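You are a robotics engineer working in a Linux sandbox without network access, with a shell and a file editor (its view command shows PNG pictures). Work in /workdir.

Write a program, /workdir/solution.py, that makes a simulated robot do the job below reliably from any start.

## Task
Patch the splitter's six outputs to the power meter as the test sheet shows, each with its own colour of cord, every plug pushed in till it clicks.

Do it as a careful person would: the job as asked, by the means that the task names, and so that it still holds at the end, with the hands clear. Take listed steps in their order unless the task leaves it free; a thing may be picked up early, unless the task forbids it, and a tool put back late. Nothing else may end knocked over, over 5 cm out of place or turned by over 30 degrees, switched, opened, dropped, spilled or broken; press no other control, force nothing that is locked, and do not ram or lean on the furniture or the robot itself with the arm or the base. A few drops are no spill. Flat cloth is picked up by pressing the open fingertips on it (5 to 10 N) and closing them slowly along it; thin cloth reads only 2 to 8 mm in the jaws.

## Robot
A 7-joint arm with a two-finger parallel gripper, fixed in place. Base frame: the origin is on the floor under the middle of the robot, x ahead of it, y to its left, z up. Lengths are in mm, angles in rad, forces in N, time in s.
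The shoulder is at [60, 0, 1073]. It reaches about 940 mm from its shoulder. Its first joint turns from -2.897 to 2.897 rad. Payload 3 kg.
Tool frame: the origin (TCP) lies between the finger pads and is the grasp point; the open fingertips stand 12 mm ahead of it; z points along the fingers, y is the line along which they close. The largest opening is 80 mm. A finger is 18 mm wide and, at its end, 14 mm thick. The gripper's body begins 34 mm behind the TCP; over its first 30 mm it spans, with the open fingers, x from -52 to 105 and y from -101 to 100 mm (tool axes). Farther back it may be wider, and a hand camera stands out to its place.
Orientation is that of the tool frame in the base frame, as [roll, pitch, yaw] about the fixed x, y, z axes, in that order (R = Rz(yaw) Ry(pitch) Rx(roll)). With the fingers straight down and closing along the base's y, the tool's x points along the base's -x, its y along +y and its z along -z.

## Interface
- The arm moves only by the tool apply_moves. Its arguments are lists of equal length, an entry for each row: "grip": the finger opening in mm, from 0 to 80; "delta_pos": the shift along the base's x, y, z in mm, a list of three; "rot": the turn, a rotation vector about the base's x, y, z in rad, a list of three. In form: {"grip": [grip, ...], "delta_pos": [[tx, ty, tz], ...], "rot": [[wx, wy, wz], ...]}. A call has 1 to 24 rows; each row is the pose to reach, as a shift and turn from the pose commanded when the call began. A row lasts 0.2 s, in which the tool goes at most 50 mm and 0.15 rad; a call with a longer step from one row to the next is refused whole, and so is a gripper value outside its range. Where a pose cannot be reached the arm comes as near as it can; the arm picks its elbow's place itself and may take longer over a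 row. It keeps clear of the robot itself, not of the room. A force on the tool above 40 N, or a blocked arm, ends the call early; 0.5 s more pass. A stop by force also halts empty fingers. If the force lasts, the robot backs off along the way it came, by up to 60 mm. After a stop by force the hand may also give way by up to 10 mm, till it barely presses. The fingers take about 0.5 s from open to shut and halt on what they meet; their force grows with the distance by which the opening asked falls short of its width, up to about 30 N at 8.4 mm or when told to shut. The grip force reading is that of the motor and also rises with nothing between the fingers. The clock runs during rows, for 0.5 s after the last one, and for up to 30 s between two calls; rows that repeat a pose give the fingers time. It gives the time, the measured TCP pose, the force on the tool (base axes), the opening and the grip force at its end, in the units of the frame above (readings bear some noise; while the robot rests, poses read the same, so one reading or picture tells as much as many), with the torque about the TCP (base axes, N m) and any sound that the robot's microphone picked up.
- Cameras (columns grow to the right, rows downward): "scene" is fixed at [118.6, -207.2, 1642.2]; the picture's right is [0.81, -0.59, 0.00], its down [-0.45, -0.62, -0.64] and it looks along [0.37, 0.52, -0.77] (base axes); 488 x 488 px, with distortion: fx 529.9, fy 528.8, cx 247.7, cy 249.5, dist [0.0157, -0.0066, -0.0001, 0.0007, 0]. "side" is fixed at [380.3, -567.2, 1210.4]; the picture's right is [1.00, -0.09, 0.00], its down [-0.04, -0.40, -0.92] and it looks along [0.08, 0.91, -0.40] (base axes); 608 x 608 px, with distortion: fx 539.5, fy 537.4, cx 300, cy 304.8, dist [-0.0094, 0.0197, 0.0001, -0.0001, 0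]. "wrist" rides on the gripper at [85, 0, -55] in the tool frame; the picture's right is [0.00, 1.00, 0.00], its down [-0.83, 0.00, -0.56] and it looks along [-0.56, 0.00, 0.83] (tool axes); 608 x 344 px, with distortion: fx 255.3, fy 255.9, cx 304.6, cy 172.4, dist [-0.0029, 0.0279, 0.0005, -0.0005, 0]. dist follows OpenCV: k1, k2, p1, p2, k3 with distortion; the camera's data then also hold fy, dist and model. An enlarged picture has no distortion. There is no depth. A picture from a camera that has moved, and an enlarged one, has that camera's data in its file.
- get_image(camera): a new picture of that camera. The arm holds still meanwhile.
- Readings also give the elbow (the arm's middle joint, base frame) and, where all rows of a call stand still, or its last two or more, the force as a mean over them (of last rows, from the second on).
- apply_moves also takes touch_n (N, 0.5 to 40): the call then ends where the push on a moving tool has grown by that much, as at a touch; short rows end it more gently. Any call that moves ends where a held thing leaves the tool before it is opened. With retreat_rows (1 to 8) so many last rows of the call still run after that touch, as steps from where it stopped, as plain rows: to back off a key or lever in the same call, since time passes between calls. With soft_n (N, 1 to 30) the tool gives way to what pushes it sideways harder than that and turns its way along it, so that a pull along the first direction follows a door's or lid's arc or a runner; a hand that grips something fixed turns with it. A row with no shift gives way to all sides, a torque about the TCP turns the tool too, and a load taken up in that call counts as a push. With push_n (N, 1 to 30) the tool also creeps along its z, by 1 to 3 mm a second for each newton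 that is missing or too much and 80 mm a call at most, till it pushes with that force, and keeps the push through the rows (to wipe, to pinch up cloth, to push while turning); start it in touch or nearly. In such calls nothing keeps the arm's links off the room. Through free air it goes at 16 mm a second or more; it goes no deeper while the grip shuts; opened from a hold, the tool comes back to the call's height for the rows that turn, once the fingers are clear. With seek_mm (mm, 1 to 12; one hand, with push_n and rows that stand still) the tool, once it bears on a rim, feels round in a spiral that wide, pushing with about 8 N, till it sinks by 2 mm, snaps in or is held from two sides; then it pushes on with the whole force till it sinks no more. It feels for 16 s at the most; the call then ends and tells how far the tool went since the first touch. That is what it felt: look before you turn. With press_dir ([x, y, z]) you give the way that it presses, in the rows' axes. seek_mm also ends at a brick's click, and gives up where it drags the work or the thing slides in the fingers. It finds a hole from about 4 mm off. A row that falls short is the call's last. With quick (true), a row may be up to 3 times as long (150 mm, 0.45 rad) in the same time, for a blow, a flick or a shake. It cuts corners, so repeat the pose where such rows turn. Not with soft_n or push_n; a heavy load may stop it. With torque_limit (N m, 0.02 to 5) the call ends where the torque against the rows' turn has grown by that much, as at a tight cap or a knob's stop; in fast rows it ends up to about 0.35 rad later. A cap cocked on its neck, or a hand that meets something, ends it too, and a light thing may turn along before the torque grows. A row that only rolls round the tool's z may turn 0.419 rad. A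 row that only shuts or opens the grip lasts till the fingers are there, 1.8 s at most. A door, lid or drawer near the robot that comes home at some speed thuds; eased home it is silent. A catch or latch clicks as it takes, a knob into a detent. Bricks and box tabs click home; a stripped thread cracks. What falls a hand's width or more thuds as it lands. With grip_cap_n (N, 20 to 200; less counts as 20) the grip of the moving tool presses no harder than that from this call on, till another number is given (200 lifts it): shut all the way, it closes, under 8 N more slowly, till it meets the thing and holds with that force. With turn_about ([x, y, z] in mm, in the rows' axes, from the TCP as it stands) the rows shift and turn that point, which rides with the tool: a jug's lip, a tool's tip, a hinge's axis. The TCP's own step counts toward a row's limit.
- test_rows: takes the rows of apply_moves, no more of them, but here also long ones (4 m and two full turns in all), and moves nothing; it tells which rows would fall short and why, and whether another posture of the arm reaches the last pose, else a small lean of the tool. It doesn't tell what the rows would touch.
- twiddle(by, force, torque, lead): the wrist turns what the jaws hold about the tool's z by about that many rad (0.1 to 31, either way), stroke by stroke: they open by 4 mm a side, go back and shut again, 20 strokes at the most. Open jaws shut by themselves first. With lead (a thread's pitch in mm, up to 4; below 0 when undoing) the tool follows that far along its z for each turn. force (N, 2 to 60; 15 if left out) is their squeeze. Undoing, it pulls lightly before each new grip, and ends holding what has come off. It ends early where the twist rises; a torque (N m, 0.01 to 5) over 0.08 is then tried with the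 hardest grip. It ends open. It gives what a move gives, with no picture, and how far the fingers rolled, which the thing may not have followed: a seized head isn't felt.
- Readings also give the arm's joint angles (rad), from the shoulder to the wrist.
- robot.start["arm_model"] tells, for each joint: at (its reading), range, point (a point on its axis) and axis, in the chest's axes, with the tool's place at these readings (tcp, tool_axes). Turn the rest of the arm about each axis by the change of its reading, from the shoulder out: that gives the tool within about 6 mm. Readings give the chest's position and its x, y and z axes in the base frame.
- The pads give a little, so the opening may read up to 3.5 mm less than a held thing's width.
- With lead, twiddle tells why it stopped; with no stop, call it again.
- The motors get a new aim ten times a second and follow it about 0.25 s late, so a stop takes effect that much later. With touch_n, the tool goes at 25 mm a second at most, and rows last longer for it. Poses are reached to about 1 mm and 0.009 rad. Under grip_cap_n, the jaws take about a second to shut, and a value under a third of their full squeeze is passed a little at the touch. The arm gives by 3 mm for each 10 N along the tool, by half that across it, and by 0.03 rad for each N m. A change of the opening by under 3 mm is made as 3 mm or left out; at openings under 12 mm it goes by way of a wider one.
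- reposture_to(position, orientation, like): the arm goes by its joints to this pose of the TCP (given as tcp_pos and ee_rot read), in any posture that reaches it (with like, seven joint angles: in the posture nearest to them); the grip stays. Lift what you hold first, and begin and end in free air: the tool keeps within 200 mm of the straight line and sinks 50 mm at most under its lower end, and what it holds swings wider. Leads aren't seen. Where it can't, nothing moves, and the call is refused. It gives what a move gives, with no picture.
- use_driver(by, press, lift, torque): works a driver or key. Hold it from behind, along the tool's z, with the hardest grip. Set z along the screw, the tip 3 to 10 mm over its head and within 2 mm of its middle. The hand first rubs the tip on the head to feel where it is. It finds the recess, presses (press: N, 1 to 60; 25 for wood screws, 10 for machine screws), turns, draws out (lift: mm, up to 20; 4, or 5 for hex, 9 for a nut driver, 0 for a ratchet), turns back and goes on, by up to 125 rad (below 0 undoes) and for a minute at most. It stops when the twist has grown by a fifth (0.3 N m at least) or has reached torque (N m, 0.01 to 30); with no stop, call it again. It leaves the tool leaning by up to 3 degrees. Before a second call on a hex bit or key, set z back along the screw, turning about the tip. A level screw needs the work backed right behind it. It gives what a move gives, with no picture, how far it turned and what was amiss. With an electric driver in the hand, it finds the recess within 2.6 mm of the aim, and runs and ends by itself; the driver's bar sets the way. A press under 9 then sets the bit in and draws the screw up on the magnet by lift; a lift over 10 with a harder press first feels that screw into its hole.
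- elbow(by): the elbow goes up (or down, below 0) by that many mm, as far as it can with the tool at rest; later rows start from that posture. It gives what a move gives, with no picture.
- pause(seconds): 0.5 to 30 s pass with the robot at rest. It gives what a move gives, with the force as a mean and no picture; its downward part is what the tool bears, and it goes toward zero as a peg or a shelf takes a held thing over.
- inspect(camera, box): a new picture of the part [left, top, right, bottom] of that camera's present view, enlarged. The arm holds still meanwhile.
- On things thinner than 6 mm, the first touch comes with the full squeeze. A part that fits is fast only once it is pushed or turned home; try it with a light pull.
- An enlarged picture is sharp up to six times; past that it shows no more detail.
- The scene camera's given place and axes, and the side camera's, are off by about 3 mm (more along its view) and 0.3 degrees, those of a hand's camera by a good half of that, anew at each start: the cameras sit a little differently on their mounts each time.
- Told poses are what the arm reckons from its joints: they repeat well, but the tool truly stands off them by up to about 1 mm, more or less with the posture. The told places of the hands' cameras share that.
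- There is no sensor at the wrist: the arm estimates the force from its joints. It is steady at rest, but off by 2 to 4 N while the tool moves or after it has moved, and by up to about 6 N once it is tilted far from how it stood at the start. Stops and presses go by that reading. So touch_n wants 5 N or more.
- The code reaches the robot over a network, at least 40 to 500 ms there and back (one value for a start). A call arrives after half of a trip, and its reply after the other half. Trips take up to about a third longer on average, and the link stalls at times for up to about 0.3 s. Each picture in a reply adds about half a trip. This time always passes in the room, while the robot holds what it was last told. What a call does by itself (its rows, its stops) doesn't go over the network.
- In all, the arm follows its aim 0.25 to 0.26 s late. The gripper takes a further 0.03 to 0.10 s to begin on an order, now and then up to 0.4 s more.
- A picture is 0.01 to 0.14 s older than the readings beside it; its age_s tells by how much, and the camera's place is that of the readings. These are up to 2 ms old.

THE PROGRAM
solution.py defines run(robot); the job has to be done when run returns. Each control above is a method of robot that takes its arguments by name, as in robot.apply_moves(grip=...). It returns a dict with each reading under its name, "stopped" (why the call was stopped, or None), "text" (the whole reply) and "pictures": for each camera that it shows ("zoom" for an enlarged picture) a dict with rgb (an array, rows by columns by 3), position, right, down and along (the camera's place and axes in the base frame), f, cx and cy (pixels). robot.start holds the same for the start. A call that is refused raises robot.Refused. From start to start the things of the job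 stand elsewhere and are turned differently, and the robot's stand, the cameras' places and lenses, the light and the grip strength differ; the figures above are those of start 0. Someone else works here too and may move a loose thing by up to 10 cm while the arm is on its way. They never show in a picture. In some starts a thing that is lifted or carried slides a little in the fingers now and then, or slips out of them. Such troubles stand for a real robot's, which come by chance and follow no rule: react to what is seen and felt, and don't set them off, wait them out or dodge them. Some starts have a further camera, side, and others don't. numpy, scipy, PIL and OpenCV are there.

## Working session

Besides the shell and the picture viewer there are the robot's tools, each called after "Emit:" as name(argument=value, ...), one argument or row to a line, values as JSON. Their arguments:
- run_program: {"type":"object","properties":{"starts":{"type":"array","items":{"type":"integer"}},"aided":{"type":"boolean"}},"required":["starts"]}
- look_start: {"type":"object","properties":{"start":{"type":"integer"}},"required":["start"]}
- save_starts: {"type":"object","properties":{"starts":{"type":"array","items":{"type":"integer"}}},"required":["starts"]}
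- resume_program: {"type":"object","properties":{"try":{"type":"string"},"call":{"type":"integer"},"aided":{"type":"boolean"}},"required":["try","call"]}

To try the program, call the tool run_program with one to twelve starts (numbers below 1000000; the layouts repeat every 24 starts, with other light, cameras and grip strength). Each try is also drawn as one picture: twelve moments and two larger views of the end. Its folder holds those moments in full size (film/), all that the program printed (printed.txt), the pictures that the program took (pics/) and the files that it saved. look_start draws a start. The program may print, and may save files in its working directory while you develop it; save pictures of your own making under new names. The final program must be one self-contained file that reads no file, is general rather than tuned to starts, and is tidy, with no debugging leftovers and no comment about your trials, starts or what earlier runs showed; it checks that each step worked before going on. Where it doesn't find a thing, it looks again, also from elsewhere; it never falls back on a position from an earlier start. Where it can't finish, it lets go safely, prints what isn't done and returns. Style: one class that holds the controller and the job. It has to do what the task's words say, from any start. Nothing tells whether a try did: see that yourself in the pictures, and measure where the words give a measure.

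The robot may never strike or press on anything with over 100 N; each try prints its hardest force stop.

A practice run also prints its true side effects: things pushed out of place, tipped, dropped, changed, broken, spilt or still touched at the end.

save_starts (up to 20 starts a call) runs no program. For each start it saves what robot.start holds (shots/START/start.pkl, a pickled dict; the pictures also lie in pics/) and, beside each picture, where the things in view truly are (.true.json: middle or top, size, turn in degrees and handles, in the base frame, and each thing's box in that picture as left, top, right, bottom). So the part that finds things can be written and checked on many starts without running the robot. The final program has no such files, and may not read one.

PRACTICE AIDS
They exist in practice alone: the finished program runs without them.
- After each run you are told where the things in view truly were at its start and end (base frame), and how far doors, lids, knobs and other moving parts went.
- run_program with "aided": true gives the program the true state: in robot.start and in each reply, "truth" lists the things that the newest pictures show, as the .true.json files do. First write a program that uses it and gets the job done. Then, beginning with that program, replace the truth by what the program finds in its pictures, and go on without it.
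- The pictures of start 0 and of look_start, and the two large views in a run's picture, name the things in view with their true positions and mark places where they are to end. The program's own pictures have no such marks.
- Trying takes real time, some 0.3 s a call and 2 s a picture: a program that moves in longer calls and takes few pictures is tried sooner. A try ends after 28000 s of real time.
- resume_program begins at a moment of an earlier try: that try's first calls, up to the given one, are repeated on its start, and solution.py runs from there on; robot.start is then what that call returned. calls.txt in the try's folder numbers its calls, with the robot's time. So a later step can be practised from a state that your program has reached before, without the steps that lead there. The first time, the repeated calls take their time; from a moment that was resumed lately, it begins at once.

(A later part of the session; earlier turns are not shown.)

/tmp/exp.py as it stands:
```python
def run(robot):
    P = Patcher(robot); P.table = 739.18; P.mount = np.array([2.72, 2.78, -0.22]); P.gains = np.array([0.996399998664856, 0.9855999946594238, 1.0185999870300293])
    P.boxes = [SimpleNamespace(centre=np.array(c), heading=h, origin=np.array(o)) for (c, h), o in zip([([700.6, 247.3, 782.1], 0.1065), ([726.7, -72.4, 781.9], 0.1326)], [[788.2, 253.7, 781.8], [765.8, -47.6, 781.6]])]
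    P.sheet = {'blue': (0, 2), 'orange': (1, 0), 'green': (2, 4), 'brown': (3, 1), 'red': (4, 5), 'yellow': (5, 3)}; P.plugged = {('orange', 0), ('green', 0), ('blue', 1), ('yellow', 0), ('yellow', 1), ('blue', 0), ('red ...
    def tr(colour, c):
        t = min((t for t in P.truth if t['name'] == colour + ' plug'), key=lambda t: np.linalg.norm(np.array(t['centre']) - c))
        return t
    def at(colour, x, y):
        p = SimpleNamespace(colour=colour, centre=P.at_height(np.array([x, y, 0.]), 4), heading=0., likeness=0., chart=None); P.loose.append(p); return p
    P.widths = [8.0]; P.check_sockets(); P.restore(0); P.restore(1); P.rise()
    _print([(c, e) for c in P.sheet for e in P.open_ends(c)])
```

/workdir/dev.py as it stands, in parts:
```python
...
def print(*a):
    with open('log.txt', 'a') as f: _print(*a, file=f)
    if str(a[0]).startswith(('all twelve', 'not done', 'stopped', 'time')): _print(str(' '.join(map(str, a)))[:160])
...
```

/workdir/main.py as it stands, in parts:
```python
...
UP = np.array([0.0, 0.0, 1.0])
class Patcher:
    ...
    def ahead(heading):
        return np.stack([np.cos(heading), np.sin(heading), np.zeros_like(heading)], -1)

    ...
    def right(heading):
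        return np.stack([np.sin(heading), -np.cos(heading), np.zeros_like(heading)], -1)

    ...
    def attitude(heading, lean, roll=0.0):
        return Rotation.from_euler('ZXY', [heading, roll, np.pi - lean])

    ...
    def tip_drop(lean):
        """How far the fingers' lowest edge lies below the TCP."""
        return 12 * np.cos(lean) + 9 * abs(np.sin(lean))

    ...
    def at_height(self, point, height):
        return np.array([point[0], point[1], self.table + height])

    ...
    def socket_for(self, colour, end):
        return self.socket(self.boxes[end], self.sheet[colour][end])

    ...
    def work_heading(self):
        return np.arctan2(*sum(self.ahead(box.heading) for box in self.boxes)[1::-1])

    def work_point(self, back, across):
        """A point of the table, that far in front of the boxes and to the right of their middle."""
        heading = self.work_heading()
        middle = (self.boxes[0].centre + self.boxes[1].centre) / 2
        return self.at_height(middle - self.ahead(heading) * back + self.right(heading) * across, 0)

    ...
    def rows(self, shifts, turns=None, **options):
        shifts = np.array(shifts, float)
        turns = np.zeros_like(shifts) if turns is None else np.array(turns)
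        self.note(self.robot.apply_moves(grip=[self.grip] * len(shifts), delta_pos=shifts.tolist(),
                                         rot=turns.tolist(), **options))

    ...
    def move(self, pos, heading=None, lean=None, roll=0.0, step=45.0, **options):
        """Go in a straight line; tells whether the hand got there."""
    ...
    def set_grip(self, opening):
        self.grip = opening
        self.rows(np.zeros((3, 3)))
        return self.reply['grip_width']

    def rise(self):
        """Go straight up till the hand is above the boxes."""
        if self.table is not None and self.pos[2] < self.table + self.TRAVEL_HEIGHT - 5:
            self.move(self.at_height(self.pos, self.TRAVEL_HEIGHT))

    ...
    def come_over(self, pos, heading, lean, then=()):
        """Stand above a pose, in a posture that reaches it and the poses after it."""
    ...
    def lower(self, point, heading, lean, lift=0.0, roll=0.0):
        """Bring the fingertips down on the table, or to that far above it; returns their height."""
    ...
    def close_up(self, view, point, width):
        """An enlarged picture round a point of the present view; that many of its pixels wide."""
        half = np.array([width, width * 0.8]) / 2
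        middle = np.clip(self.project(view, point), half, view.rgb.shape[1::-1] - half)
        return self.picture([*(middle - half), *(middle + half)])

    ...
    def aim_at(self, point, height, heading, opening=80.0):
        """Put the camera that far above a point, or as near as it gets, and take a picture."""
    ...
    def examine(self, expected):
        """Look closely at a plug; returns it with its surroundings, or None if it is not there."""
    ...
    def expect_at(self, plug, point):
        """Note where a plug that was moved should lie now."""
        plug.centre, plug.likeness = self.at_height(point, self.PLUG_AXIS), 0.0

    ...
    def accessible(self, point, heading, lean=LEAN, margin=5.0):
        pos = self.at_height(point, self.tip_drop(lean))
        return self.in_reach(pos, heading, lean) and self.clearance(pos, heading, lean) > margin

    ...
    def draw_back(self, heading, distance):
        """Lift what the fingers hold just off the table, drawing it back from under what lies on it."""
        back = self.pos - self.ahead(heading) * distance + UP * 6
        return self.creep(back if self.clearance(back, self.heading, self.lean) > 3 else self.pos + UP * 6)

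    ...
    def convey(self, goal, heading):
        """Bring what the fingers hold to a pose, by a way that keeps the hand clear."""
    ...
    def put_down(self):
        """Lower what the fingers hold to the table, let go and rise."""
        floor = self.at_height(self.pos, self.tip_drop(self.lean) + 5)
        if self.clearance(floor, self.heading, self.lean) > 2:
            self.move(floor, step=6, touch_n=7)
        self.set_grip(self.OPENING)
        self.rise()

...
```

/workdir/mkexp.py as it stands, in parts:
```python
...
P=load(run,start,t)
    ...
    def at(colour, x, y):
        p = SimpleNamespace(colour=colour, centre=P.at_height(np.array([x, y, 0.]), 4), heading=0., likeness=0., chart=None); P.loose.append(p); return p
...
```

View /workdir/v/a.png

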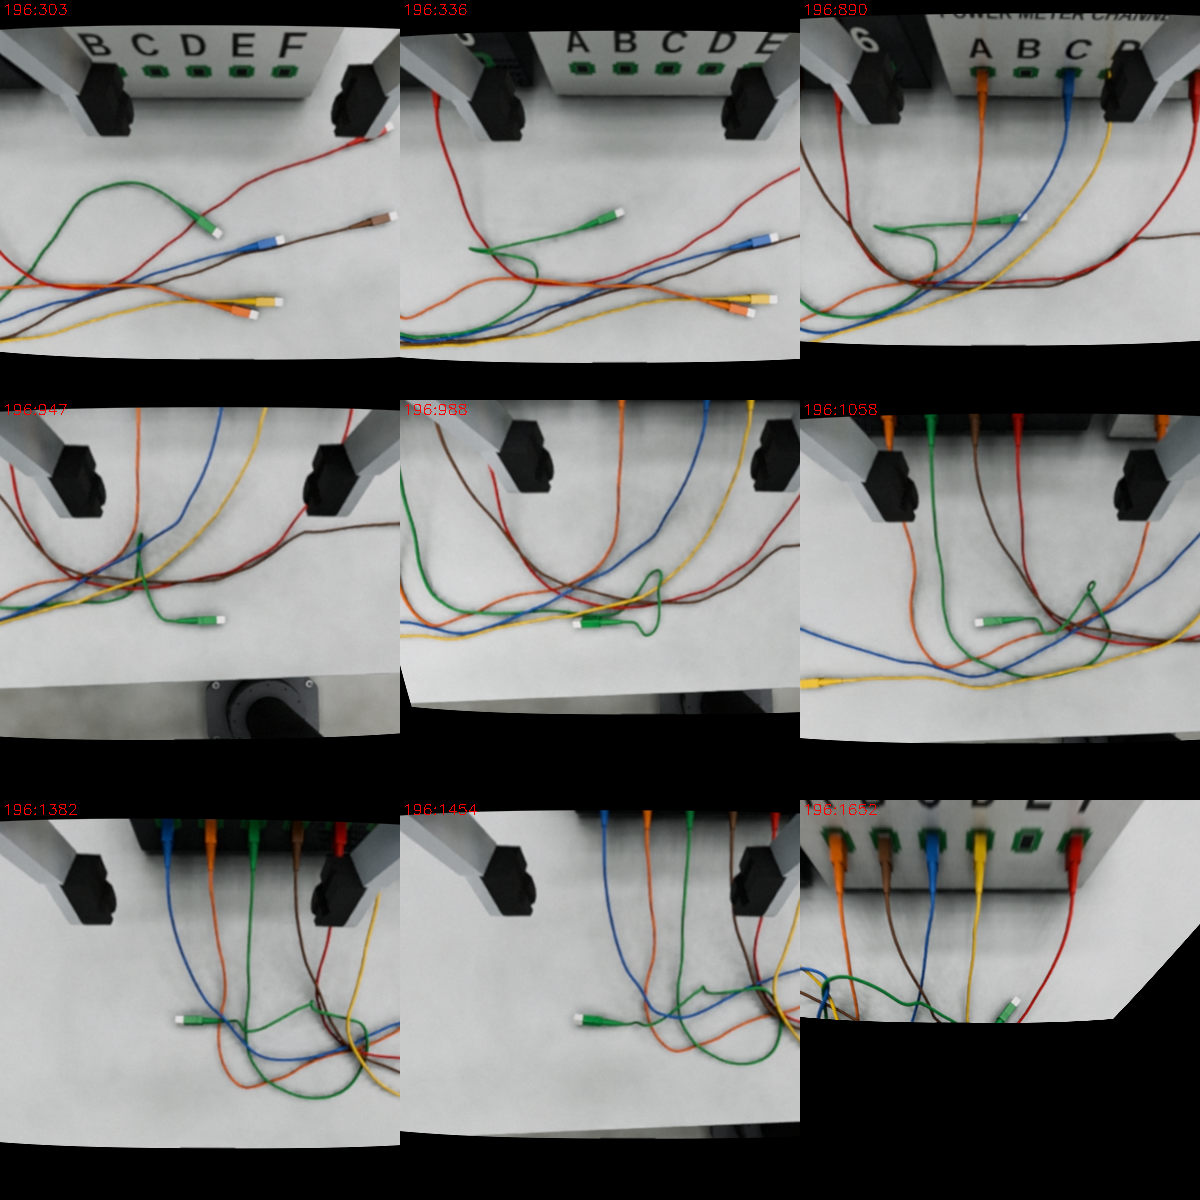

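```bash
cd /workdir && cat > _s.py <<'EOF'
import re,glob,collections,numpy as np
stat=collections.Counter(); bad=collections.Counter(); rows=[]
for f in sorted(glob.glob('runs/0[4-7]*/log.txt')):
    L=open(f).read().split('\n')
    if not L[0].startswith('box'): continue
    ws=[float(m[1]) for l in L for m in [re.match(r'  pick \w+ \S+ (\S+)',l)] if m and 6<float(m[1])<9]
    if len(ws)<6: continue
    med=np.median(ws); hist=collections.defaultdict(list); done=set(); key=None
    for l in L:
        m=re.match(r'(\d+) handle (\w+) (\d)',l)
        if m: key=(m[2],m[3]); t=m[1]; last=None; continue
        if key is None or key in done: continue
        m=re.match(r'  relay d (\S+) .* (\w+)$',l)
        if m: last=('body' if float(m[1])<0 else 'cord%d'%(1+(float(m[1])>80)))
        m=re.match(r'  (rake|sweep|drag)',l)
        if m and m[1]!='sweep': hist[key].append(m[1])
        w=None
        m=re.match(r'  width (\S+)',l)
        if m:
            if last=='body' and 6<float(m[1])<11.5: w=float(m[1])
            else: hist[key].append(last)
        m=re.match(r'  pick \w+ \S+ (\S+)',l)
        if m and 6<float(m[1])<11.5: w=float(m[1]); last='pick'
        if w:
            k=hist[key][-1] if hist[key] else '-'
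            stat[k]+=1
            if w<med-0.45 or w>9.3: bad[k]+=1; done.add(key); rows.append((f[5:-8],t,key,hist[key],w))
            elif last=='body': hist[key].append('body')
            else: done.add(key)
for k in stat: print(k,stat[k],bad[k])
for r in rows[-32:]: print(*r)
EOF
python3 _s.py
```

```text
rake 191 1
cord1 55 7
- 524 1
body 28 1
drag 4 0
cord2 14 2
050_start2 1290 ('green', '1') ['rake', 'body', 'cord1', 'cord1'] 7.2
059_start0 303 ('brown', '0') [] 10.4
059_start18 704 ('blue', '1') ['rake'] 7.2
059_start18 1136 ('orange', '1') ['cord1'] 10.6
059_start7 945 ('brown', '1') ['drag', 'rake', 'body'] 10.4
065_start118 430 ('green', '1') ['rake', 'cord1'] 7.3
073_start208 717 ('orange', '0') ['cord1'] 10.8
074_start196 336 ('green', '1') ['rake', 'cord2'] 7.3
074_start201 1162 ('red', '1') ['rake', 'rake', 'rake', 'cord2'] 10.4
074_start210 679 ('blue', '1') ['rake', 'cord1'] 7.0
074_start210 829 ('blue', '0') ['body', 'cord1', 'cord1'] 9.9
074_start212 511 ('orange', '1') ['cord1'] 10.6
```

```bash
cd /workdir && cat > xlib.txt <<'EOF'
P.widths = [8.0]
def grab(plug, lean):
    P.grip = 20.0
    pt = plug.centre + P.ahead(plug.heading) * 3
    ok = P.come_over(P.at_height(pt, P.tip_drop(lean)), plug.heading, lean)
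    h = P.lower(pt, plug.heading, lean, 3.0); w = P.set_grip(0.0)
    print('X grab', plug.centre.round(), round(np.degrees(plug.heading)), ok, round(h, 1), 'width', w)
    return w
def rel_height(lean, roll):
    return -P.attitude(0., lean, roll).apply(P.hull)[:, 2].min() + 7
def drop(plug, roll, lean=None):
    lean = P.lean if lean is None else lean
    z = rel_height(lean, roll)
    for s in (0.35, 0.7, 1.0):
        ok = P.move(P.at_height(P.pos, max(rel_height(lean, roll * s) + 4 * (s < 1), P.pos[2] - P.table)), lean=lean, roll=roll * s, touch_n=14)
    print('X drop', ok, P.reply['stopped'], round(z), round(np.degrees(P.roll)), P.reply['grip_width'])
    P.expect_at(plug, P.pos)
    P.set_grip(45.0)
    P.move(P.pos - P.rot.apply(UP) * 30 + UP * 10, roll=P.roll)
    P.move(P.at_height(P.pos, 170), roll=P.roll); P.move(P.pos)
def stretch(plug, span):
    colour, end = plug.key
    mate = P.socket_for(colour, 1 - end) - P.ahead(P.boxes[1 - end].heading) * 50
    side = 1 if end else -1
    best = None
    for back in (170, 150, 190, 130):
        d = back - (P.work_point(0, 0) - mate) @ P.ahead(P.work_heading())
        pt = mate + side * P.right(P.work_heading()) * np.sqrt(span ** 2 - d * d) - P.ahead(P.work_heading()) * d
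        h = np.arctan2(*(pt - mate)[1::-1])
        if P.accessible(pt, h, P.lean, 10): best = pt, h; break
    pt, h = best
    P.draw_back(P.heading, 3)
    ok = P.convey(P.at_height(pt - P.ahead(h) * 50, 45), h); f0 = P.force
    print('X conveyed', ok, P.pos.round(), f0)
    for k in range(20):
        if np.linalg.norm((P.pos - mate)[:2]) > span: break
        P.rows(np.outer([2, 4, 4], P.ahead(h)))
        if (f0 - P.force) @ P.ahead(h) > 4: break
    print('X stretched', round(np.linalg.norm((P.pos - mate)[:2])), (P.force - f0).round(1), P.reply['grip_width'])
    P.move(P.pos - P.ahead(h) * 25)
EOF
cat xlib.txt > /tmp/b.txt; cat >> /tmp/b.txt <<'EOF'
plug = at('green', 395, 416)
for k, what in enumerate(('drop+', 'drop-', 'stretch', 'drop+', 'drop-', 'end')):
    plug = P.examine(plug)
    if plug is None: break
    print('X', what, round(P.reply['time']))
    w = grab(plug, P.LEAN if what == 'stretch' else np.radians(10))
    if w > 7.65 or what == 'end': P.set_grip(20.); P.rise(); break
    if what == 'stretch':
        stretch(plug, 585); P.expect_at(plug, P.pos); P.put_down()
    else:
        P.move(P.at_height(P.pos, 40)); drop(plug, np.radians(72 if what == 'drop+' else -72))
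EOF
python3 mkexp.py 074 196 1056 /tmp/b.txt
```

```text
call 506
```

Emit:
resume_program(
  try="runs/074_start196",
  call=506,
)

```text
start 196: the program ran to its end; ended at 1113 s after 26 calls; force stops 2, the hardest at 40 N; side effects: none; picture: runs/075_start196/film.png
truly, at the start (base frame, mm): blue patch cord middle [430.0, 370.0, 742.0]; blue plug middle [417.0, 668.0, 744.0], turned 2.0 degrees; blue plug middle [442.0, 72.0, 744.0], turned -178.0 degrees; orange patch cord middle [328.0, 275.0, 742.0]; orange plug middle [313.0, 573.0, 744.0], turned 3.0 degrees; orange plug middle [344.0, -23.0, 744.0], turned -177.0 degrees; green patch cord middle [559.0, 355.0, 742.0]; green plug middle [602.0, 650.0, 744.0], turned -8.0 degrees; green plug middle [514.0, 60.0, 744.0], turned 173.0 degrees; brown patch cord middle [401.0, 265.0, 742.0]; brown plug middle [360.0, 560.0, 744.0], turned 8.0 degrees; brown plug middle [441.0, -31.0, 744.0], turned -172.0 degrees; red patch cord middle [518.0, 209.0, 742.0]; red plug middle [480.0, 505.0, 744.0], turned 8.0 degrees; red plug middle [563.0, -86.0, 744.0], turned -172.0 degrees; yellow patch cord middle [352.0, 395.0, 742.0]
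truly, at the end (base frame, mm): blue patch cord middle [400.0, 389.0, 748.0]; blue plug middle [413.0, 662.0, 744.0], turned -25.0 degrees; blue plug middle [559.0, 189.0, 781.0], turned -94.0 degrees; orange patch cord middle [430.0, 404.0, 754.0]; orange plug middle [577.0, 505.0, 782.0], turned -92.0 degrees; orange plug middle [562.0, 264.0, 782.0], turned -93.0 degrees; green patch cord middle [404.0, 396.0, 753.0]; green plug middle [576.0, 467.0, 782.0], turned -92.0 degrees; green plug middle [381.0, 412.0, 744.0], turned 56.0 degrees; brown patch cord middle [419.0, 251.0, 750.0]; brown plug middle [575.0, 429.0, 782.0], turned -92.0 degrees; brown plug middle [428.0, -22.0, 744.0], turned -179.0 degrees; red patch cord middle [429.0, 249.0, 755.0]; red plug middle [573.0, 391.0, 782.0], turned -92.0 degrees; yellow patch cord middle [379.0, 328.0, 749.0]; yellow plug middle [339.0, 608.0, 744.0], turned 2.0 degrees
```

```bash
cd /workdir; d=$(ls -d runs/* | tail -1); grep -v "stopped in row" $d/log.txt | cut -c1-160; ls $d/pics | tr '\n' ' '
```

```text
X drop+ 1058
X grab [395. 417. 743.] 93 True 3.2 width 7.3
X drop- 1093
X grab [377. 412. 743.] 101 True 2.8 width 7.8
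565_wrist.json 565_wrist.png 582_wrist.json 582_wrist.png 
```

```bash
cd /workdir && cat xlib.txt > /tmp/b.txt; cat >> /tmp/b.txt <<'EOF'
plug = at('green', 395, 416)
for k, what in enumerate((-72, -72, 72, 72, 60, -60, -60, 60, 0)):
    plug = P.examine(plug)
    if plug is None: break
    w = grab(plug, np.radians(10))
    if not what or w < 5: P.set_grip(20.); P.rise(); break
    P.move(P.at_height(P.pos, 40)); P.move(P.at_height(np.array([385., 420., 0.]), 40), np.radians(90)); drop(plug, np.radians(what))
EOF
python3 mkexp.py 074 196 1056 /tmp/b.txt
```

```text
call 506
```

Emit:
resume_program(
  try="runs/074_start196",
  call=506,
)

```text
start 196: the program ran to its end; ended at 1372 s after 146 calls; force stops 0; side effects: none; picture: runs/076_start196/film.png
truly, at the start (base frame, mm): blue patch cord middle [430.0, 370.0, 742.0]; blue plug middle [417.0, 668.0, 744.0], turned 2.0 degrees; blue plug middle [442.0, 72.0, 744.0], turned -178.0 degrees; orange patch cord middle [328.0, 275.0, 742.0]; orange plug middle [313.0, 573.0, 744.0], turned 3.0 degrees; orange plug middle [344.0, -23.0, 744.0], turned -177.0 degrees; green patch cord middle [559.0, 355.0, 742.0]; green plug middle [602.0, 650.0, 744.0], turned -8.0 degrees; green plug middle [514.0, 60.0, 744.0], turned 173.0 degrees; brown patch cord middle [401.0, 265.0, 742.0]; brown plug middle [360.0, 560.0, 744.0], turned 8.0 degrees; brown plug middle [441.0, -31.0, 744.0], turned -172.0 degrees; red patch cord middle [518.0, 209.0, 742.0]; red plug middle [480.0, 505.0, 744.0], turned 8.0 degrees; red plug middle [563.0, -86.0, 744.0], turned -172.0 degrees; yellow patch cord middle [352.0, 395.0, 742.0]
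truly, at the end (base frame, mm): blue patch cord middle [401.0, 389.0, 748.0]; blue plug middle [413.0, 663.0, 744.0], turned -26.0 degrees; blue plug middle [559.0, 189.0, 781.0], turned -94.0 degrees; orange patch cord middle [431.0, 402.0, 753.0]; orange plug middle [577.0, 505.0, 782.0], turned -92.0 degrees; orange plug middle [562.0, 264.0, 782.0], turned -93.0 degrees; green patch cord middle [403.0, 397.0, 753.0]; green plug middle [576.0, 467.0, 782.0], turned -92.0 degrees; green plug middle [370.0, 413.0, 747.0], turned -161.0 degrees; brown patch cord middle [419.0, 251.0, 750.0]; brown plug middle [575.0, 429.0, 782.0], turned -92.0 degrees; brown plug middle [428.0, -22.0, 744.0], turned -179.0 degrees; red patch cord middle [429.0, 248.0, 755.0]; red plug middle [573.0, 391.0, 782.0], turned -92.0 degrees; red plug middle [554.0, 75.0, 782.0], turned -93.0 degrees; yellow patch cord middle [379.0, 328.0, 748.0]
```

```bash
cd /workdir; d=$(ls -d runs/* | tail -1); grep -v "stopped in row" $d/log.txt | cut -c1-160
```

```text
X grab [395. 417. 743.] 92 True 4.2 width 7.3
X drop True None 93 -72 7.3
X grab [399. 408. 743.] 93 True 3.8 width 7.3
X drop True None 93 -72 7.3
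X grab [408. 409. 743.] 88 True 3.0 width 7.3
X drop True None 93 72 7.3
X grab [367. 409. 743.] 112 True 4.0 width 7.3
X drop True None 93 72 7.3
X grab [364. 408. 743.] 111 True 3.9 width 7.3
X drop True None 79 60 7.3
X grab [367. 412. 743.] 114 True 3.8 width 7.6
X drop True None 79 -60 7.6
X grab [398. 410. 743.] 94 True 2.9 width 7.3
X drop True None 79 -60 7.3
X grab [397. 411. 743.] 95 True 2.5 width 7.3
X drop True None 79 60 7.3
X grab [369. 412. 743.] 112 True 3.7 width 7.6
```

```bash
cd /workdir && cat >> xlib.txt <<'EOF'
shots = []
def snap(plug):
    v = P.aim_at(plug.centre, 150, P.work_heading())
    z = P.close_up(v, plug.centre - P.ahead(plug.heading) * 30, 250)
    shots.append(cv2.resize(np.clip(z.rgb[..., ::-1], 0, 255).astype(np.uint8), (400, 320)))
    rows = shots + [shots[0] * 0] * (-len(shots) % 3)
    cv2.imwrite('shots.png', np.vstack([np.hstack(rows[i:i + 3]) for i in range(0, len(rows), 3)]))
EOF
cat xlib.txt > /tmp/b.txt; cat >> /tmp/b.txt <<'EOF'
plug = at('green', 395, 416)
for k, what in enumerate(('stretch', 72, -72, 'stretch', 72, 0)):
    plug = P.examine(plug)
    if plug is None: break
    snap(plug)
    w = grab(plug, P.LEAN)
    if not what or w < 5: P.set_grip(20.); P.rise(); break
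    if what == 'stretch':
        stretch(plug, 585); P.expect_at(plug, P.pos); P.put_down()
    else:
        P.move(P.at_height(P.pos, 40)); drop(plug, np.radians(what))
EOF
python3 mkexp.py 074 196 1056 /tmp/b.txt
```

```text
call 506
```

Emit:
resume_program(
  try="runs/074_start196",
  call=506,
)

```text
start 196: the program ran to its end; ended at 1165 s after 60 calls; force stops 0; side effects: none; picture: runs/077_start196/film.png
truly, at the start (base frame, mm): blue patch cord middle [430.0, 370.0, 742.0]; blue plug middle [417.0, 668.0, 744.0], turned 2.0 degrees; blue plug middle [442.0, 72.0, 744.0], turned -178.0 degrees; orange patch cord middle [328.0, 275.0, 742.0]; orange plug middle [313.0, 573.0, 744.0], turned 3.0 degrees; orange plug middle [344.0, -23.0, 744.0], turned -177.0 degrees; green patch cord middle [559.0, 355.0, 742.0]; green plug middle [602.0, 650.0, 744.0], turned -8.0 degrees; green plug middle [514.0, 60.0, 744.0], turned 173.0 degrees; brown patch cord middle [401.0, 265.0, 742.0]; brown plug middle [360.0, 560.0, 744.0], turned 8.0 degrees; brown plug middle [441.0, -31.0, 744.0], turned -172.0 degrees; red patch cord middle [518.0, 209.0, 742.0]; red plug middle [480.0, 505.0, 744.0], turned 8.0 degrees; red plug middle [563.0, -86.0, 744.0], turned -172.0 degrees; yellow patch cord middle [352.0, 395.0, 742.0]
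truly, at the end (base frame, mm): blue patch cord middle [401.0, 388.0, 748.0]; blue plug middle [413.0, 662.0, 744.0], turned -25.0 degrees; blue plug middle [559.0, 189.0, 781.0], turned -94.0 degrees; orange patch cord middle [431.0, 404.0, 754.0]; orange plug middle [577.0, 505.0, 782.0], turned -92.0 degrees; orange plug middle [562.0, 264.0, 782.0], turned -93.0 degrees; green patch cord middle [404.0, 277.0, 755.0]; green plug middle [576.0, 467.0, 782.0], turned -92.0 degrees; green plug middle [390.0, 46.0, 749.0], turned 67.0 degrees; brown patch cord middle [415.0, 242.0, 751.0]; brown plug middle [575.0, 429.0, 782.0], turned -92.0 degrees; brown plug middle [429.0, -27.0, 744.0], turned -173.0 degrees; red patch cord middle [429.0, 243.0, 755.0]; red plug middle [573.0, 391.0, 782.0], turned -92.0 degrees; red plug middle [554.0, 74.0, 782.0], turned -93.0 degrees; yellow patch cord middle [380.0, 313.0, 747.0]
```

```bash
cd /workdir; d=$(ls -d runs/* | tail -1); grep -v "stopped in row" $d/log.txt | cut -c1-160; cp $d/shots.png v/a.png
```

```text
X grab [395. 417. 743.] 92 True 2.8 width 7.6
X conveyed False [405.  98. 783.] [0.  0.2 0.2]
X stretched 474 [-0.2 -0.5  1.5] 7.6
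X grab [389.  46. 743.] -44 False 120.6 width 0.0
```

View /workdir/v/a.png

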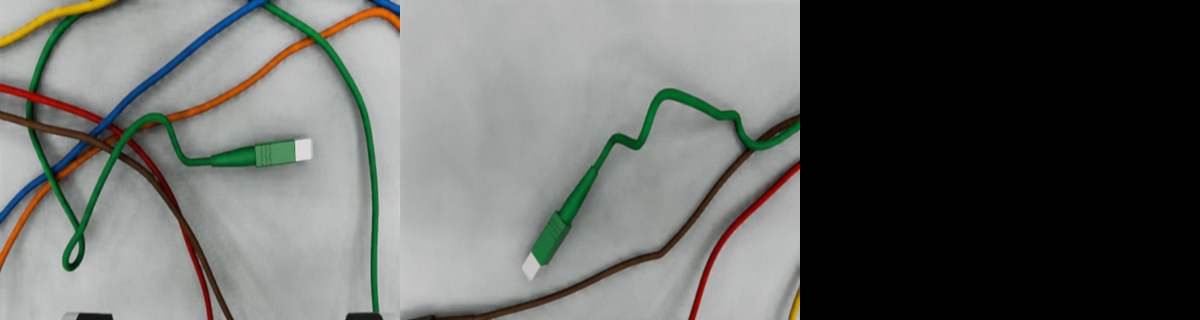

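```bash
cd /workdir && wc -l main.py && sed -n 1,420p main.py
```

```text
1758 main.py
"""Patch the splitter's six outputs to the power meter as the test sheet shows.

Everything is seen with the wrist camera. The hand's attitude is a heading (the way the fingers
lean, with the camera trailing) and a lean from the vertical. Units are mm, rad and N.
"""
from collections import Counter
from types import SimpleNamespace

import cv2
import numpy as np
from scipy.ndimage import map_coordinates, median_filter
from scipy.optimize import linear_sum_assignment, minimize
from scipy.spatial.transform import Rotation

UP = np.array([0.0, 0.0, 1.0])


class Patcher:
    # The splitter and the meter.
    BOX_WIDTH, BOX_DEPTH, BOX_HEIGHT = 260.0, 170.0, 111.0
    PITCH, SOCKET_HEIGHT, SOCKET_DEPTH = 38.0, 42.0, 7.7
    FOOT_ACROSS, FOOT_DEPTHS = 106.0, (24.0, 146.0)
    FREE_DEPTH = 125.0      # beside the boxes the table is bare this far behind their fronts
    PROUD_LIMIT = 15.0      # how far a box may stand ahead of its neighbour before the hand meets it
    NUDGE_LIMIT = 42.0      # how far a box's middle may be moved to make room
    REST_LIMIT = 45.0       # how far it may be left from its place
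    LIFT_LIMIT = 58.0       # and how far it may be taken for a while, to free a cord
    HOIST, EASE = 17.0, 7.0     # how far the hand raises a box for its feet to pass over a cord, or just to slide

    # The cords: hue in degrees, its tolerance, and the chroma of a plug against the table.
    COLOURS = {'red': (3, 8, 0.70), 'orange': (23, 8, 0.80), 'brown': (24, 10, 0.33),
               'yellow': (44, 9, 0.62), 'green': (133, 25, 0.40), 'blue': (215, 25, 0.50)}
    PLUG_HALF_LENGTH, PLUG_AXIS, SEATED_LENGTH = 25.0, 4.0, 55.0
    CORD_LENGTH = 605.0     # from the middle of one plug to that of the other
    CORD_SPAN = 520.0       # how far from its socket a seated cord's free plug may be taken
    SURE_LIKENESS = 0.86    # how well an outline has to match to be taken for a plug

    # The hand and the arm.
    LEAN = np.radians(27)   # the camera clears the table and the hand clears a box's upper edge
    CAMERA = np.array([85.0, 0.0, -55.0])
    CAMERA_PITCH = np.radians(34)
    PAD_EDGE, PAD_WIDTH = np.array([7.8, 0.0, 11.2]), 17.8
    STEEP, FACE_LEAN, RAKE_LEAN, DRAG_LEAN = np.radians((8, 15, 22, 30))
    OPENING, NARROW = 20.0, 18.0
    OVER_CORDS = 3.7        # fingertips this far above the table pass over a cord
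    TRAVEL_HEIGHT, CARRY_HEIGHT, TIP_HEIGHT = 140.0, 90.0, 62.0
    BACK_LEAN, GRASP_ROLL, TIP_ROLL = np.radians((-40, 14, 40))
    STIFFNESS = 2.4
    AT_MOUTH = -5.8         # a plug that stops this short of its seat has not entered the socket
    SHOULDER = np.array([60.0, 0.0, 1073.0])
    WRIST_REACH = 700.0

    def __init__(self, robot):
        self.robot = robot
        self.grip = 80.0
        self.gains = None           # white balance
        self.mount = np.zeros(3)    # error of the camera's place, in the tool frame
        self.table = None
        self.boxes = []             # the splitter, then the meter
        self.sheet = {}             # colour -> (splitter socket, meter socket)
        self.loose = []             # plugs last seen lying on the table
        self.plugged = set()        # (colour, index of the box)
        self.unlatched = set()      # those of them that were not heard to click
        self.tries = Counter()      # (colour, index of the box, kind of step) -> how often it was taken
        self.rolled = set()         # (colour, index of the box) of plugs that lie on their side
        self.widths = [7.9]         # what the jaws read on plugs that went in
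        self.snags = [[], []]       # for each box, the cords that are caught behind a front foot
        self.misses = []            # places where a plug was sought in vain
        self.least_likeness = self.SURE_LIKENESS
        self.area = None            # outline of the table
        self.backdrop = None        # the line from which on other things may stand: a point and a normal
        self.clicks = self.pops = 0
        self.chance = np.random.default_rng(0)
        self.hull = self.hand_points()
        self.note(robot.start)

    # ------------------------------------------------------------------ geometry

    @staticmethod
    def ahead(heading):
        return np.stack([np.cos(heading), np.sin(heading), np.zeros_like(heading)], -1)

    @staticmethod
    def right(heading):
        return np.stack([np.sin(heading), -np.cos(heading), np.zeros_like(heading)], -1)

    @staticmethod
    def wrap(angle, low=-np.pi):
        return (angle - low) % (2 * np.pi) + low

    @staticmethod
    def attitude(heading, lean, roll=0.0):
        return Rotation.from_euler('ZXY', [heading, roll, np.pi - lean])

    @staticmethod
    def tip_drop(lean):
        """How far the fingers' lowest edge lies below the TCP."""
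        return 12 * np.cos(lean) + 9 * abs(np.sin(lean))

    def azimuth(self, point):
        return np.arctan2(point[1] - self.SHOULDER[1], point[0] - self.SHOULDER[0])

    def radius(self, point):
        return np.linalg.norm((point - self.SHOULDER)[:2])

    def at_height(self, point, height):
        return np.array([point[0], point[1], self.table + height])

    def socket(self, box, index):
        return box.centre + self.right(box.heading) * self.PITCH * (index - 2.5)

    def socket_for(self, colour, end):
        return self.socket(self.boxes[end], self.sheet[colour][end])

    def on_box(self, box, points):
        """How far points lie behind a box's front and to the right of its middle."""
        return (points - box.centre) @ self.ahead(box.heading), (points - box.centre) @ self.right(box.heading)

    def nearest_box(self, point):
        return min(self.boxes, key=lambda box: np.linalg.norm(box.centre - point))

    def work_heading(self):
        return np.arctan2(*sum(self.ahead(box.heading) for box in self.boxes)[1::-1])

    def work_point(self, back, across):
        """A point of the table, that far in front of the boxes and to the right of their middle."""
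        heading = self.work_heading()
        middle = (self.boxes[0].centre + self.boxes[1].centre) / 2
        return self.at_height(middle - self.ahead(heading) * back + self.right(heading) * across, 0)

    @staticmethod
    def hand_points():
        """Points on the outline of the fingers, the hand, its camera and the wrist (tool frame)."""
        points = [(x, y * wide, z) for x in (-9, 9) for wide, z in ((24, 12), (30, -10), (36, -30))
                  for y in (-1, -0.5, 0, 0.5, 1)]
        for y in np.linspace(-101, 101, 15):
            taper = 7 if abs(y) > 95 else 0
            points += [(side * (x - taper), y, z) for side in (-1, 1)
                       for x, z in ((18, -34), (28, -60), (31, -100))]
        points += [(x, y, z) for y in (-15, 0, 15)
                   for x, z in ((-52, -43), (-52, -83), (45, -40), (67, -37), (89, -34), (106, -59))]
        for angle in np.linspace(0, 2 * np.pi, 12, endpoint=False):
            points += [(r * np.cos(angle), r * np.sin(angle), z) for r, z in ((48, -115), (100, -190))]
        return np.array(points, float)

    def box_gap(self, points):
        """Level distance of points from the boxes."""
        gaps = []
        for box in self.boxes:
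            depth, across = self.on_box(box, points)
            beside = abs(across) - self.BOX_WIDTH / 2
            gaps.append(np.where(beside > 0, np.hypot(beside, np.minimum(depth, 0)), -depth))
        return np.min(gaps, axis=0)

    def clearance(self, pos, heading, lean, roll=0.0):
        """The least distance of the hand in that pose from the boxes, their plugs and what stands behind."""
        points = pos + self.attitude(heading, lean, roll).apply(self.hull)
        height = points[:, 2] - self.table
        gaps = [self.box_gap(points[height < self.BOX_HEIGHT + 3]),
                (self.backdrop[0] - points[height < 250]) @ self.backdrop[1]]
        low = points[height < self.SOCKET_HEIGHT + 10]
        for colour, end in self.plugged:
            depth, across = self.on_box(self.boxes[end], low)
            across = across - self.PITCH * (self.sheet[colour][end] - 2.5)
            gaps.append(np.hypot(across, np.minimum(depth + self.SEATED_LENGTH, 0)) - 8)
        return np.concatenate(gaps).min(initial=np.inf)

    def in_reach(self, pos, heading, lean):
        """Whether the wrist can stand where that pose needs it."""
        axis = self.attitude(heading, lean).apply(UP)
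        flange = pos - 207 * axis - self.SHOULDER
        wrist = np.hypot(flange @ axis, np.linalg.norm(np.cross(flange, axis)) - 88)
        turn = self.wrap(heading - self.azimuth(pos), np.radians(-125))
        return (wrist < self.WRIST_REACH and turn < np.radians(170)
                and self.radius(pos) > 272 + (20 + 60 * lean) * np.cos(turn))

    # ------------------------------------------------------------------ moving

    def listen(self, reply):
        """Count the latches that took and those that let go."""
        self.clicks += str(reply.get('heard')).count('snap')
        self.pops += str(reply.get('heard')).count('pop')
        if reply.get('heard') or reply.get('stopped'): print('      @', round(reply['time']), reply.get('heard'), str(reply.get('stopped'))[:70], np.round(reply.get('force', 0)).tolist())  # DBG
        return reply

    def note(self, reply):
        self.reply = self.listen(reply)
        self.pos = np.array(reply['tcp_pos'], float)
        self.rot = Rotation.from_euler('xyz', reply['ee_rot'])
        self.force = np.array(reply['force'], float)
        self.heading, self.roll, pitch = self.rot.as_euler('ZXY')
        self.lean = self.wrap(np.pi - pitch)

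    def rows(self, shifts, turns=None, **options):
        shifts = np.array(shifts, float)
        turns = np.zeros_like(shifts) if turns is None else np.array(turns)
        self.note(self.robot.apply_moves(grip=[self.grip] * len(shifts), delta_pos=shifts.tolist(),
                                         rot=turns.tolist(), **options))

    def turn_between(self, start, start_heading, end, end_heading):
        """The change of heading between two poses, the way round that the wrist allows."""
        low = np.radians(-160)
        swing = self.wrap(self.azimuth(end) - self.azimuth(start))
        return (swing + self.wrap(end_heading - self.azimuth(end), low)
                - self.wrap(start_heading - self.azimuth(start), low))

    def move(self, pos, heading=None, lean=None, roll=0.0, step=45.0, **options):
        """Go in a straight line; tells whether the hand got there."""
        heading = self.heading if heading is None else heading
        lean = self.lean if lean is None else lean
        start, angles = self.pos, np.array([self.heading, self.lean, self.roll])
        change = np.array([self.turn_between(start, self.heading, pos, heading), lean - self.lean, roll - self.roll])
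        angle = np.hypot(change[0], np.abs(change[1:]).sum()) + abs(change[0]) * abs(np.sin(self.roll))
        count = int(max(np.linalg.norm(pos - start) / step, angle / 0.12)) + 1
        shares = np.append(np.arange(1, count + 1) / count, 1)
        for part in np.array_split(shares, (len(shares) + 19) // 20):
            places = start + np.outer(part, pos - start)
            turns = [(self.attitude(*angles + share * change) * self.rot.inv()).as_rotvec() for share in part]
            aim = Rotation.from_rotvec(turns[-1]) * self.rot
            self.rows(places - self.pos, turns, **options)
            if (self.reply['stopped'] or np.linalg.norm(places[-1] - self.pos) > 4
                    or (aim * self.rot.inv()).magnitude() > 0.02):
                return False
        return True

    def settle(self, pos, heading, lean, tolerance=0.6):
        """Go there and work off what is left of the error."""
        for _ in range(4):
            if not self.move(pos, heading, lean, step=25) and self.reply['stopped']:
                return False
            if np.abs(pos - self.pos).max() <= tolerance:
                break
        return np.linalg.norm(pos - self.pos) < 2.5

    def creep(self, pos, heading=None, lean=None, force=8):
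        """Move with care; eases back and gives up where something keeps resisting or a held thing is lost."""
        heading = self.heading if heading is None else heading
        lean = self.lean if lean is None else lean
        rest, way = self.force, (pos - self.pos) / max(np.linalg.norm(pos - self.pos), 1)
        for attempt in range(4):
            start = self.pos
            if self.move(pos, heading, lean, step=20, touch_n=force):
                return True
            if 'force' not in str(self.reply['stopped']):
                return False
            if ((rest - self.force) @ way > 5.5 or np.linalg.norm(self.force - rest) > 9
                    or (attempt and np.linalg.norm(self.pos - start) < 10)):
                break
        self.rows([-way * 4, -way * 6])
        return False

        self.grip = opening
        self.rows(np.zeros((3, 3)))
        return self.reply['grip_width']

    def rise(self):
        """Go straight up till the hand is above the boxes."""
        if self.table is not None and self.pos[2] < self.table + self.TRAVEL_HEIGHT - 5:
            self.move(self.at_height(self.pos, self.TRAVEL_HEIGHT))

    def reposture(self, heading):
        """Unwind the arm above the middle of the work, ready for that heading."""
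        self.rise()
        home = self.work_point(200, 0) + UP * 280
        home[:2] = self.SHOULDER[:2] + 430 * self.ahead(self.azimuth(home))[:2]
        self.move(home)
        turn = self.wrap(heading - self.azimuth(home), np.radians(-160))
        like = [self.azimuth(home) - 0.4 * turn, 0.3, 0.4 * turn, 2.2, 0.0, 0.7, -0.85 * turn]
        try:
            self.note(self.robot.reposture_to(position=home.tolist(), like=like, orientation=self.attitude(
                heading, np.radians(10)).as_euler('xyz').tolist()))
        except self.robot.Refused:
            pass

    def travel(self, pos, heading, lean):
        """Take the empty hand to a pose above the boxes."""
        self.rise()
        if self.move(pos, heading, lean) or self.move(pos, heading, lean):
            return True
        if len(self.boxes) < 2:
            return False
        self.reposture(heading)
        return self.move(pos, heading, lean)

    def can_follow(self, poses):
        """Whether the arm gets through these poses (position, heading, lean) from its posture."""
        pos, heading, lean = self.pos, self.heading, self.lean
        shifts, turns = [], []
        for end, end_heading, end_lean in poses:
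            turn = self.turn_between(pos, heading, end, end_heading)
            for share in (0.5, 1.0):
                shifts.append((pos + share * (end - pos) - self.pos).tolist())
                turns.append((self.attitude(heading + share * turn, lean + share * (end_lean - lean))
                              * self.rot.inv()).as_rotvec().tolist())
            pos, heading, lean = end, end_heading, end_lean
        answer = self.robot.test_rows(grip=[self.grip] * len(shifts), delta_pos=shifts, rot=turns)
        return 'would fall short' not in answer

    def come_over(self, pos, heading, lean, then=()):
        """Stand above a pose, in a posture that reaches it and the poses after it."""
        above = self.at_height(pos, self.TRAVEL_HEIGHT)
        path = [(pos, heading, lean), *then]
        if self.travel(above, heading, lean) and self.can_follow(path):
            return True
        self.reposture(heading)
        return self.move(above, heading, lean) and self.can_follow(path)

    def lower(self, point, heading, lean, lift=0.0, roll=0.0):
        """Bring the fingertips down on the table, or to that far above it; returns their height."""
        floor = self.at_height(point, self.tip_drop(lean))
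        if self.clearance(floor, heading, lean) > 110:
            self.move(floor + UP * 18, heading, lean, step=30)
        elif not self.creep(floor + UP * 14, heading, lean, 7):
            return self.pos[2] - floor[2]
        self.settle(floor + UP * 12, heading, lean, 0.8)
        if roll:
            floor = floor + self.right(heading) * 15 * np.sin(roll) + UP * (self.grip / 2 + 14) * abs(np.sin(roll))
            self.move(floor + UP * 8, heading, lean, roll)
        self.move(floor + UP * (lift or -5), heading, lean, roll, step=1.3, touch_n=6 if lift else 5)
        height = self.pos[2] - floor[2]
        if not (lift or roll) and self.reply['stopped'] and height < 1.5:
            self.table += 0.3 * height
        return height

    # ------------------------------------------------------------------ pictures

    def picture(self, box=None):
        """A white-balanced picture of the wrist camera, or of a part of its view, with its geometry."""
        if box is None:
            data = self.listen(self.robot.get_image(camera='wrist'))['pictures']['wrist']
        else:
            data = self.listen(self.robot.inspect(camera='wrist', box=[int(edge) for edge in box]))['pictures']['zoom']
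        return self.develop(data)

    def close_up(self, view, point, width):
        """An enlarged picture round a point of the present view; that many of its pixels wide."""
        half = np.array([width, width * 0.8]) / 2
        middle = np.clip(self.project(view, point), half, view.rgb.shape[1::-1] - half)
        return self.picture([*(middle - half), *(middle + half)])

    def develop(self, data):
        rgb = np.asarray(data['rgb'], np.float32)
        grey = rgb.mean(2)
        plain = (grey >= np.percentile(grey, 55)) & (np.ptp(rgb, axis=2) < 0.25 * grey) & (rgb.max(2) < 250)
        white = np.median(rgb[plain], axis=0) if plain.any() else np.full(3, grey.max())
        gains = white.mean() / white if self.gains is None else self.gains
        u, _, v = np.linalg.svd(np.array([data['right'], data['down'], data['along']], float))
        return SimpleNamespace(
            rgb=rgb * np.float32(gains * 180 / white.mean()), gains=gains, axes=u @ v,
            eye=np.array(data['position'], float) + self.rot.apply(self.mount),
            matrix=np.array([[data['f'], 0, data['cx']], [0, data.get('fy', data['f']), data['cy']], [0, 0, 1.0]]),
            dist=np.array(data.get('dist', np.zeros(5)), float))

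    @staticmethod
    def project(view, points):
        local = (points - view.eye) @ view.axes.T
        depth = np.maximum(local[..., 2], 1.0)
        x, y = local[..., 0] / depth, local[..., 1] / depth
        k1, k2, p1, p2, _ = view.dist
        square = np.minimum(x * x + y * y, 2.5)
        scale = 1 + k1 * square + k2 * square ** 2
        u = x * scale + 2 * p1 * x * y + p2 * (square + 2 * x * x)
        v = y * scale + 2 * p2 * x * y + p1 * (square + 2 * y * y)
        return np.stack([u, v], -1) * np.diag(view.matrix)[:2] + view.matrix[:2, 2]

    @staticmethod
    def rays(view, pixels):
        flat = cv2.undistortPoints(np.array(pixels, float).reshape(-1, 1, 2), view.matrix, view.dist)[:, 0]
        return np.c_[flat, np.ones(len(flat))] @ view.axes

    @staticmethod
    def sample(image, pixels):
        return map_coordinates(image, [pixels[..., 1], pixels[..., 0]], order=1)

    def rectify(self, view, image, origin, across, down, size):
        """Resample an image of the view on a plane grid of size (columns, rows)."""
        columns, rows = np.meshgrid(np.arange(size[0]), np.arange(size[1]))
        pixels = self.project(view, origin + columns[..., None] * across + rows[..., None] * down)
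        return cv2.remap(image, pixels.astype(np.float32), None, cv2.INTER_LINEAR)

    def colours_at(self, view, points):
        pixels = self.project(view, points)
        return np.stack([self.sample(view.rgb[..., channel], pixels) for channel in range(3)], -1)

    def aim_at(self, point, height, heading, opening=80.0):
        """Put the camera that far above a point, or as near as it gets, and take a picture."""
        reach = np.clip(self.radius(point) - 20, 270, 650)
        eye = self.SHOULDER + self.ahead(self.azimuth(point)) * reach
        eye[2] = point[2] + height
        lean = np.arctan2((point - eye) @ self.ahead(heading), height) - self.CAMERA_PITCH + np.radians(6)
        lean = max(lean, np.radians(-30))
        self.grip = opening
        self.travel(eye - self.attitude(heading, lean).apply(self.CAMERA), heading, lean)
        return self.picture()

    def calibrate_mount(self):
        """Find how the camera sits on its mount from how it sees the shut pads against the table."""
        self.aim_at(self.work_point(230, 0), 250, self.work_heading(), opening=0.0)
        view = self.picture([239, 214, 371, 289])
        edge = self.pos + self.rot.apply(self.PAD_EDGE)
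        across, down, along = view.axes
        grey = self.rectify(view, view.rgb.mean(2), edge - 15 * across - 5 * down, across / 10, down / 10, (301, 161))
        by_row, by_column = np.gradient(cv2.GaussianBlur(grey, (0, 0), 1.5))

        def peak(profile):
            weights = np.maximum(profile - 0.5 * profile.max(), 0)
            weights[abs(np.arange(len(profile)) - profile.argmax()) > 5] = 0
            return np.average(np.arange(len(profile)), weights=weights)

        top = peak(np.median(-by_row[:100, 100:200], axis=1))
        band = by_column[int(top) + 36:int(top) + 57].mean(0)
        left, right = peak(-band[:150]), 150 + peak(band[150:])
        sight = edge - view.eye + across * ((left + right) / 2 - 150) / 10 + down * (top - 50) / 10
        error = edge - sight * self.PAD_WIDTH / ((right - left) / 10) - view.eye
        print('pads', np.round([top, left, right], 1), 'mount', self.rot.inv().apply(error).round(2))  # DBG
        if np.linalg.norm(error) < 7:
            self.mount = self.rot.inv().apply(error)
            for box in self.boxes:
                box.centre = box.centre + self.attitude(box.heading, self.FACE_LEAN).apply(self.mount)
```

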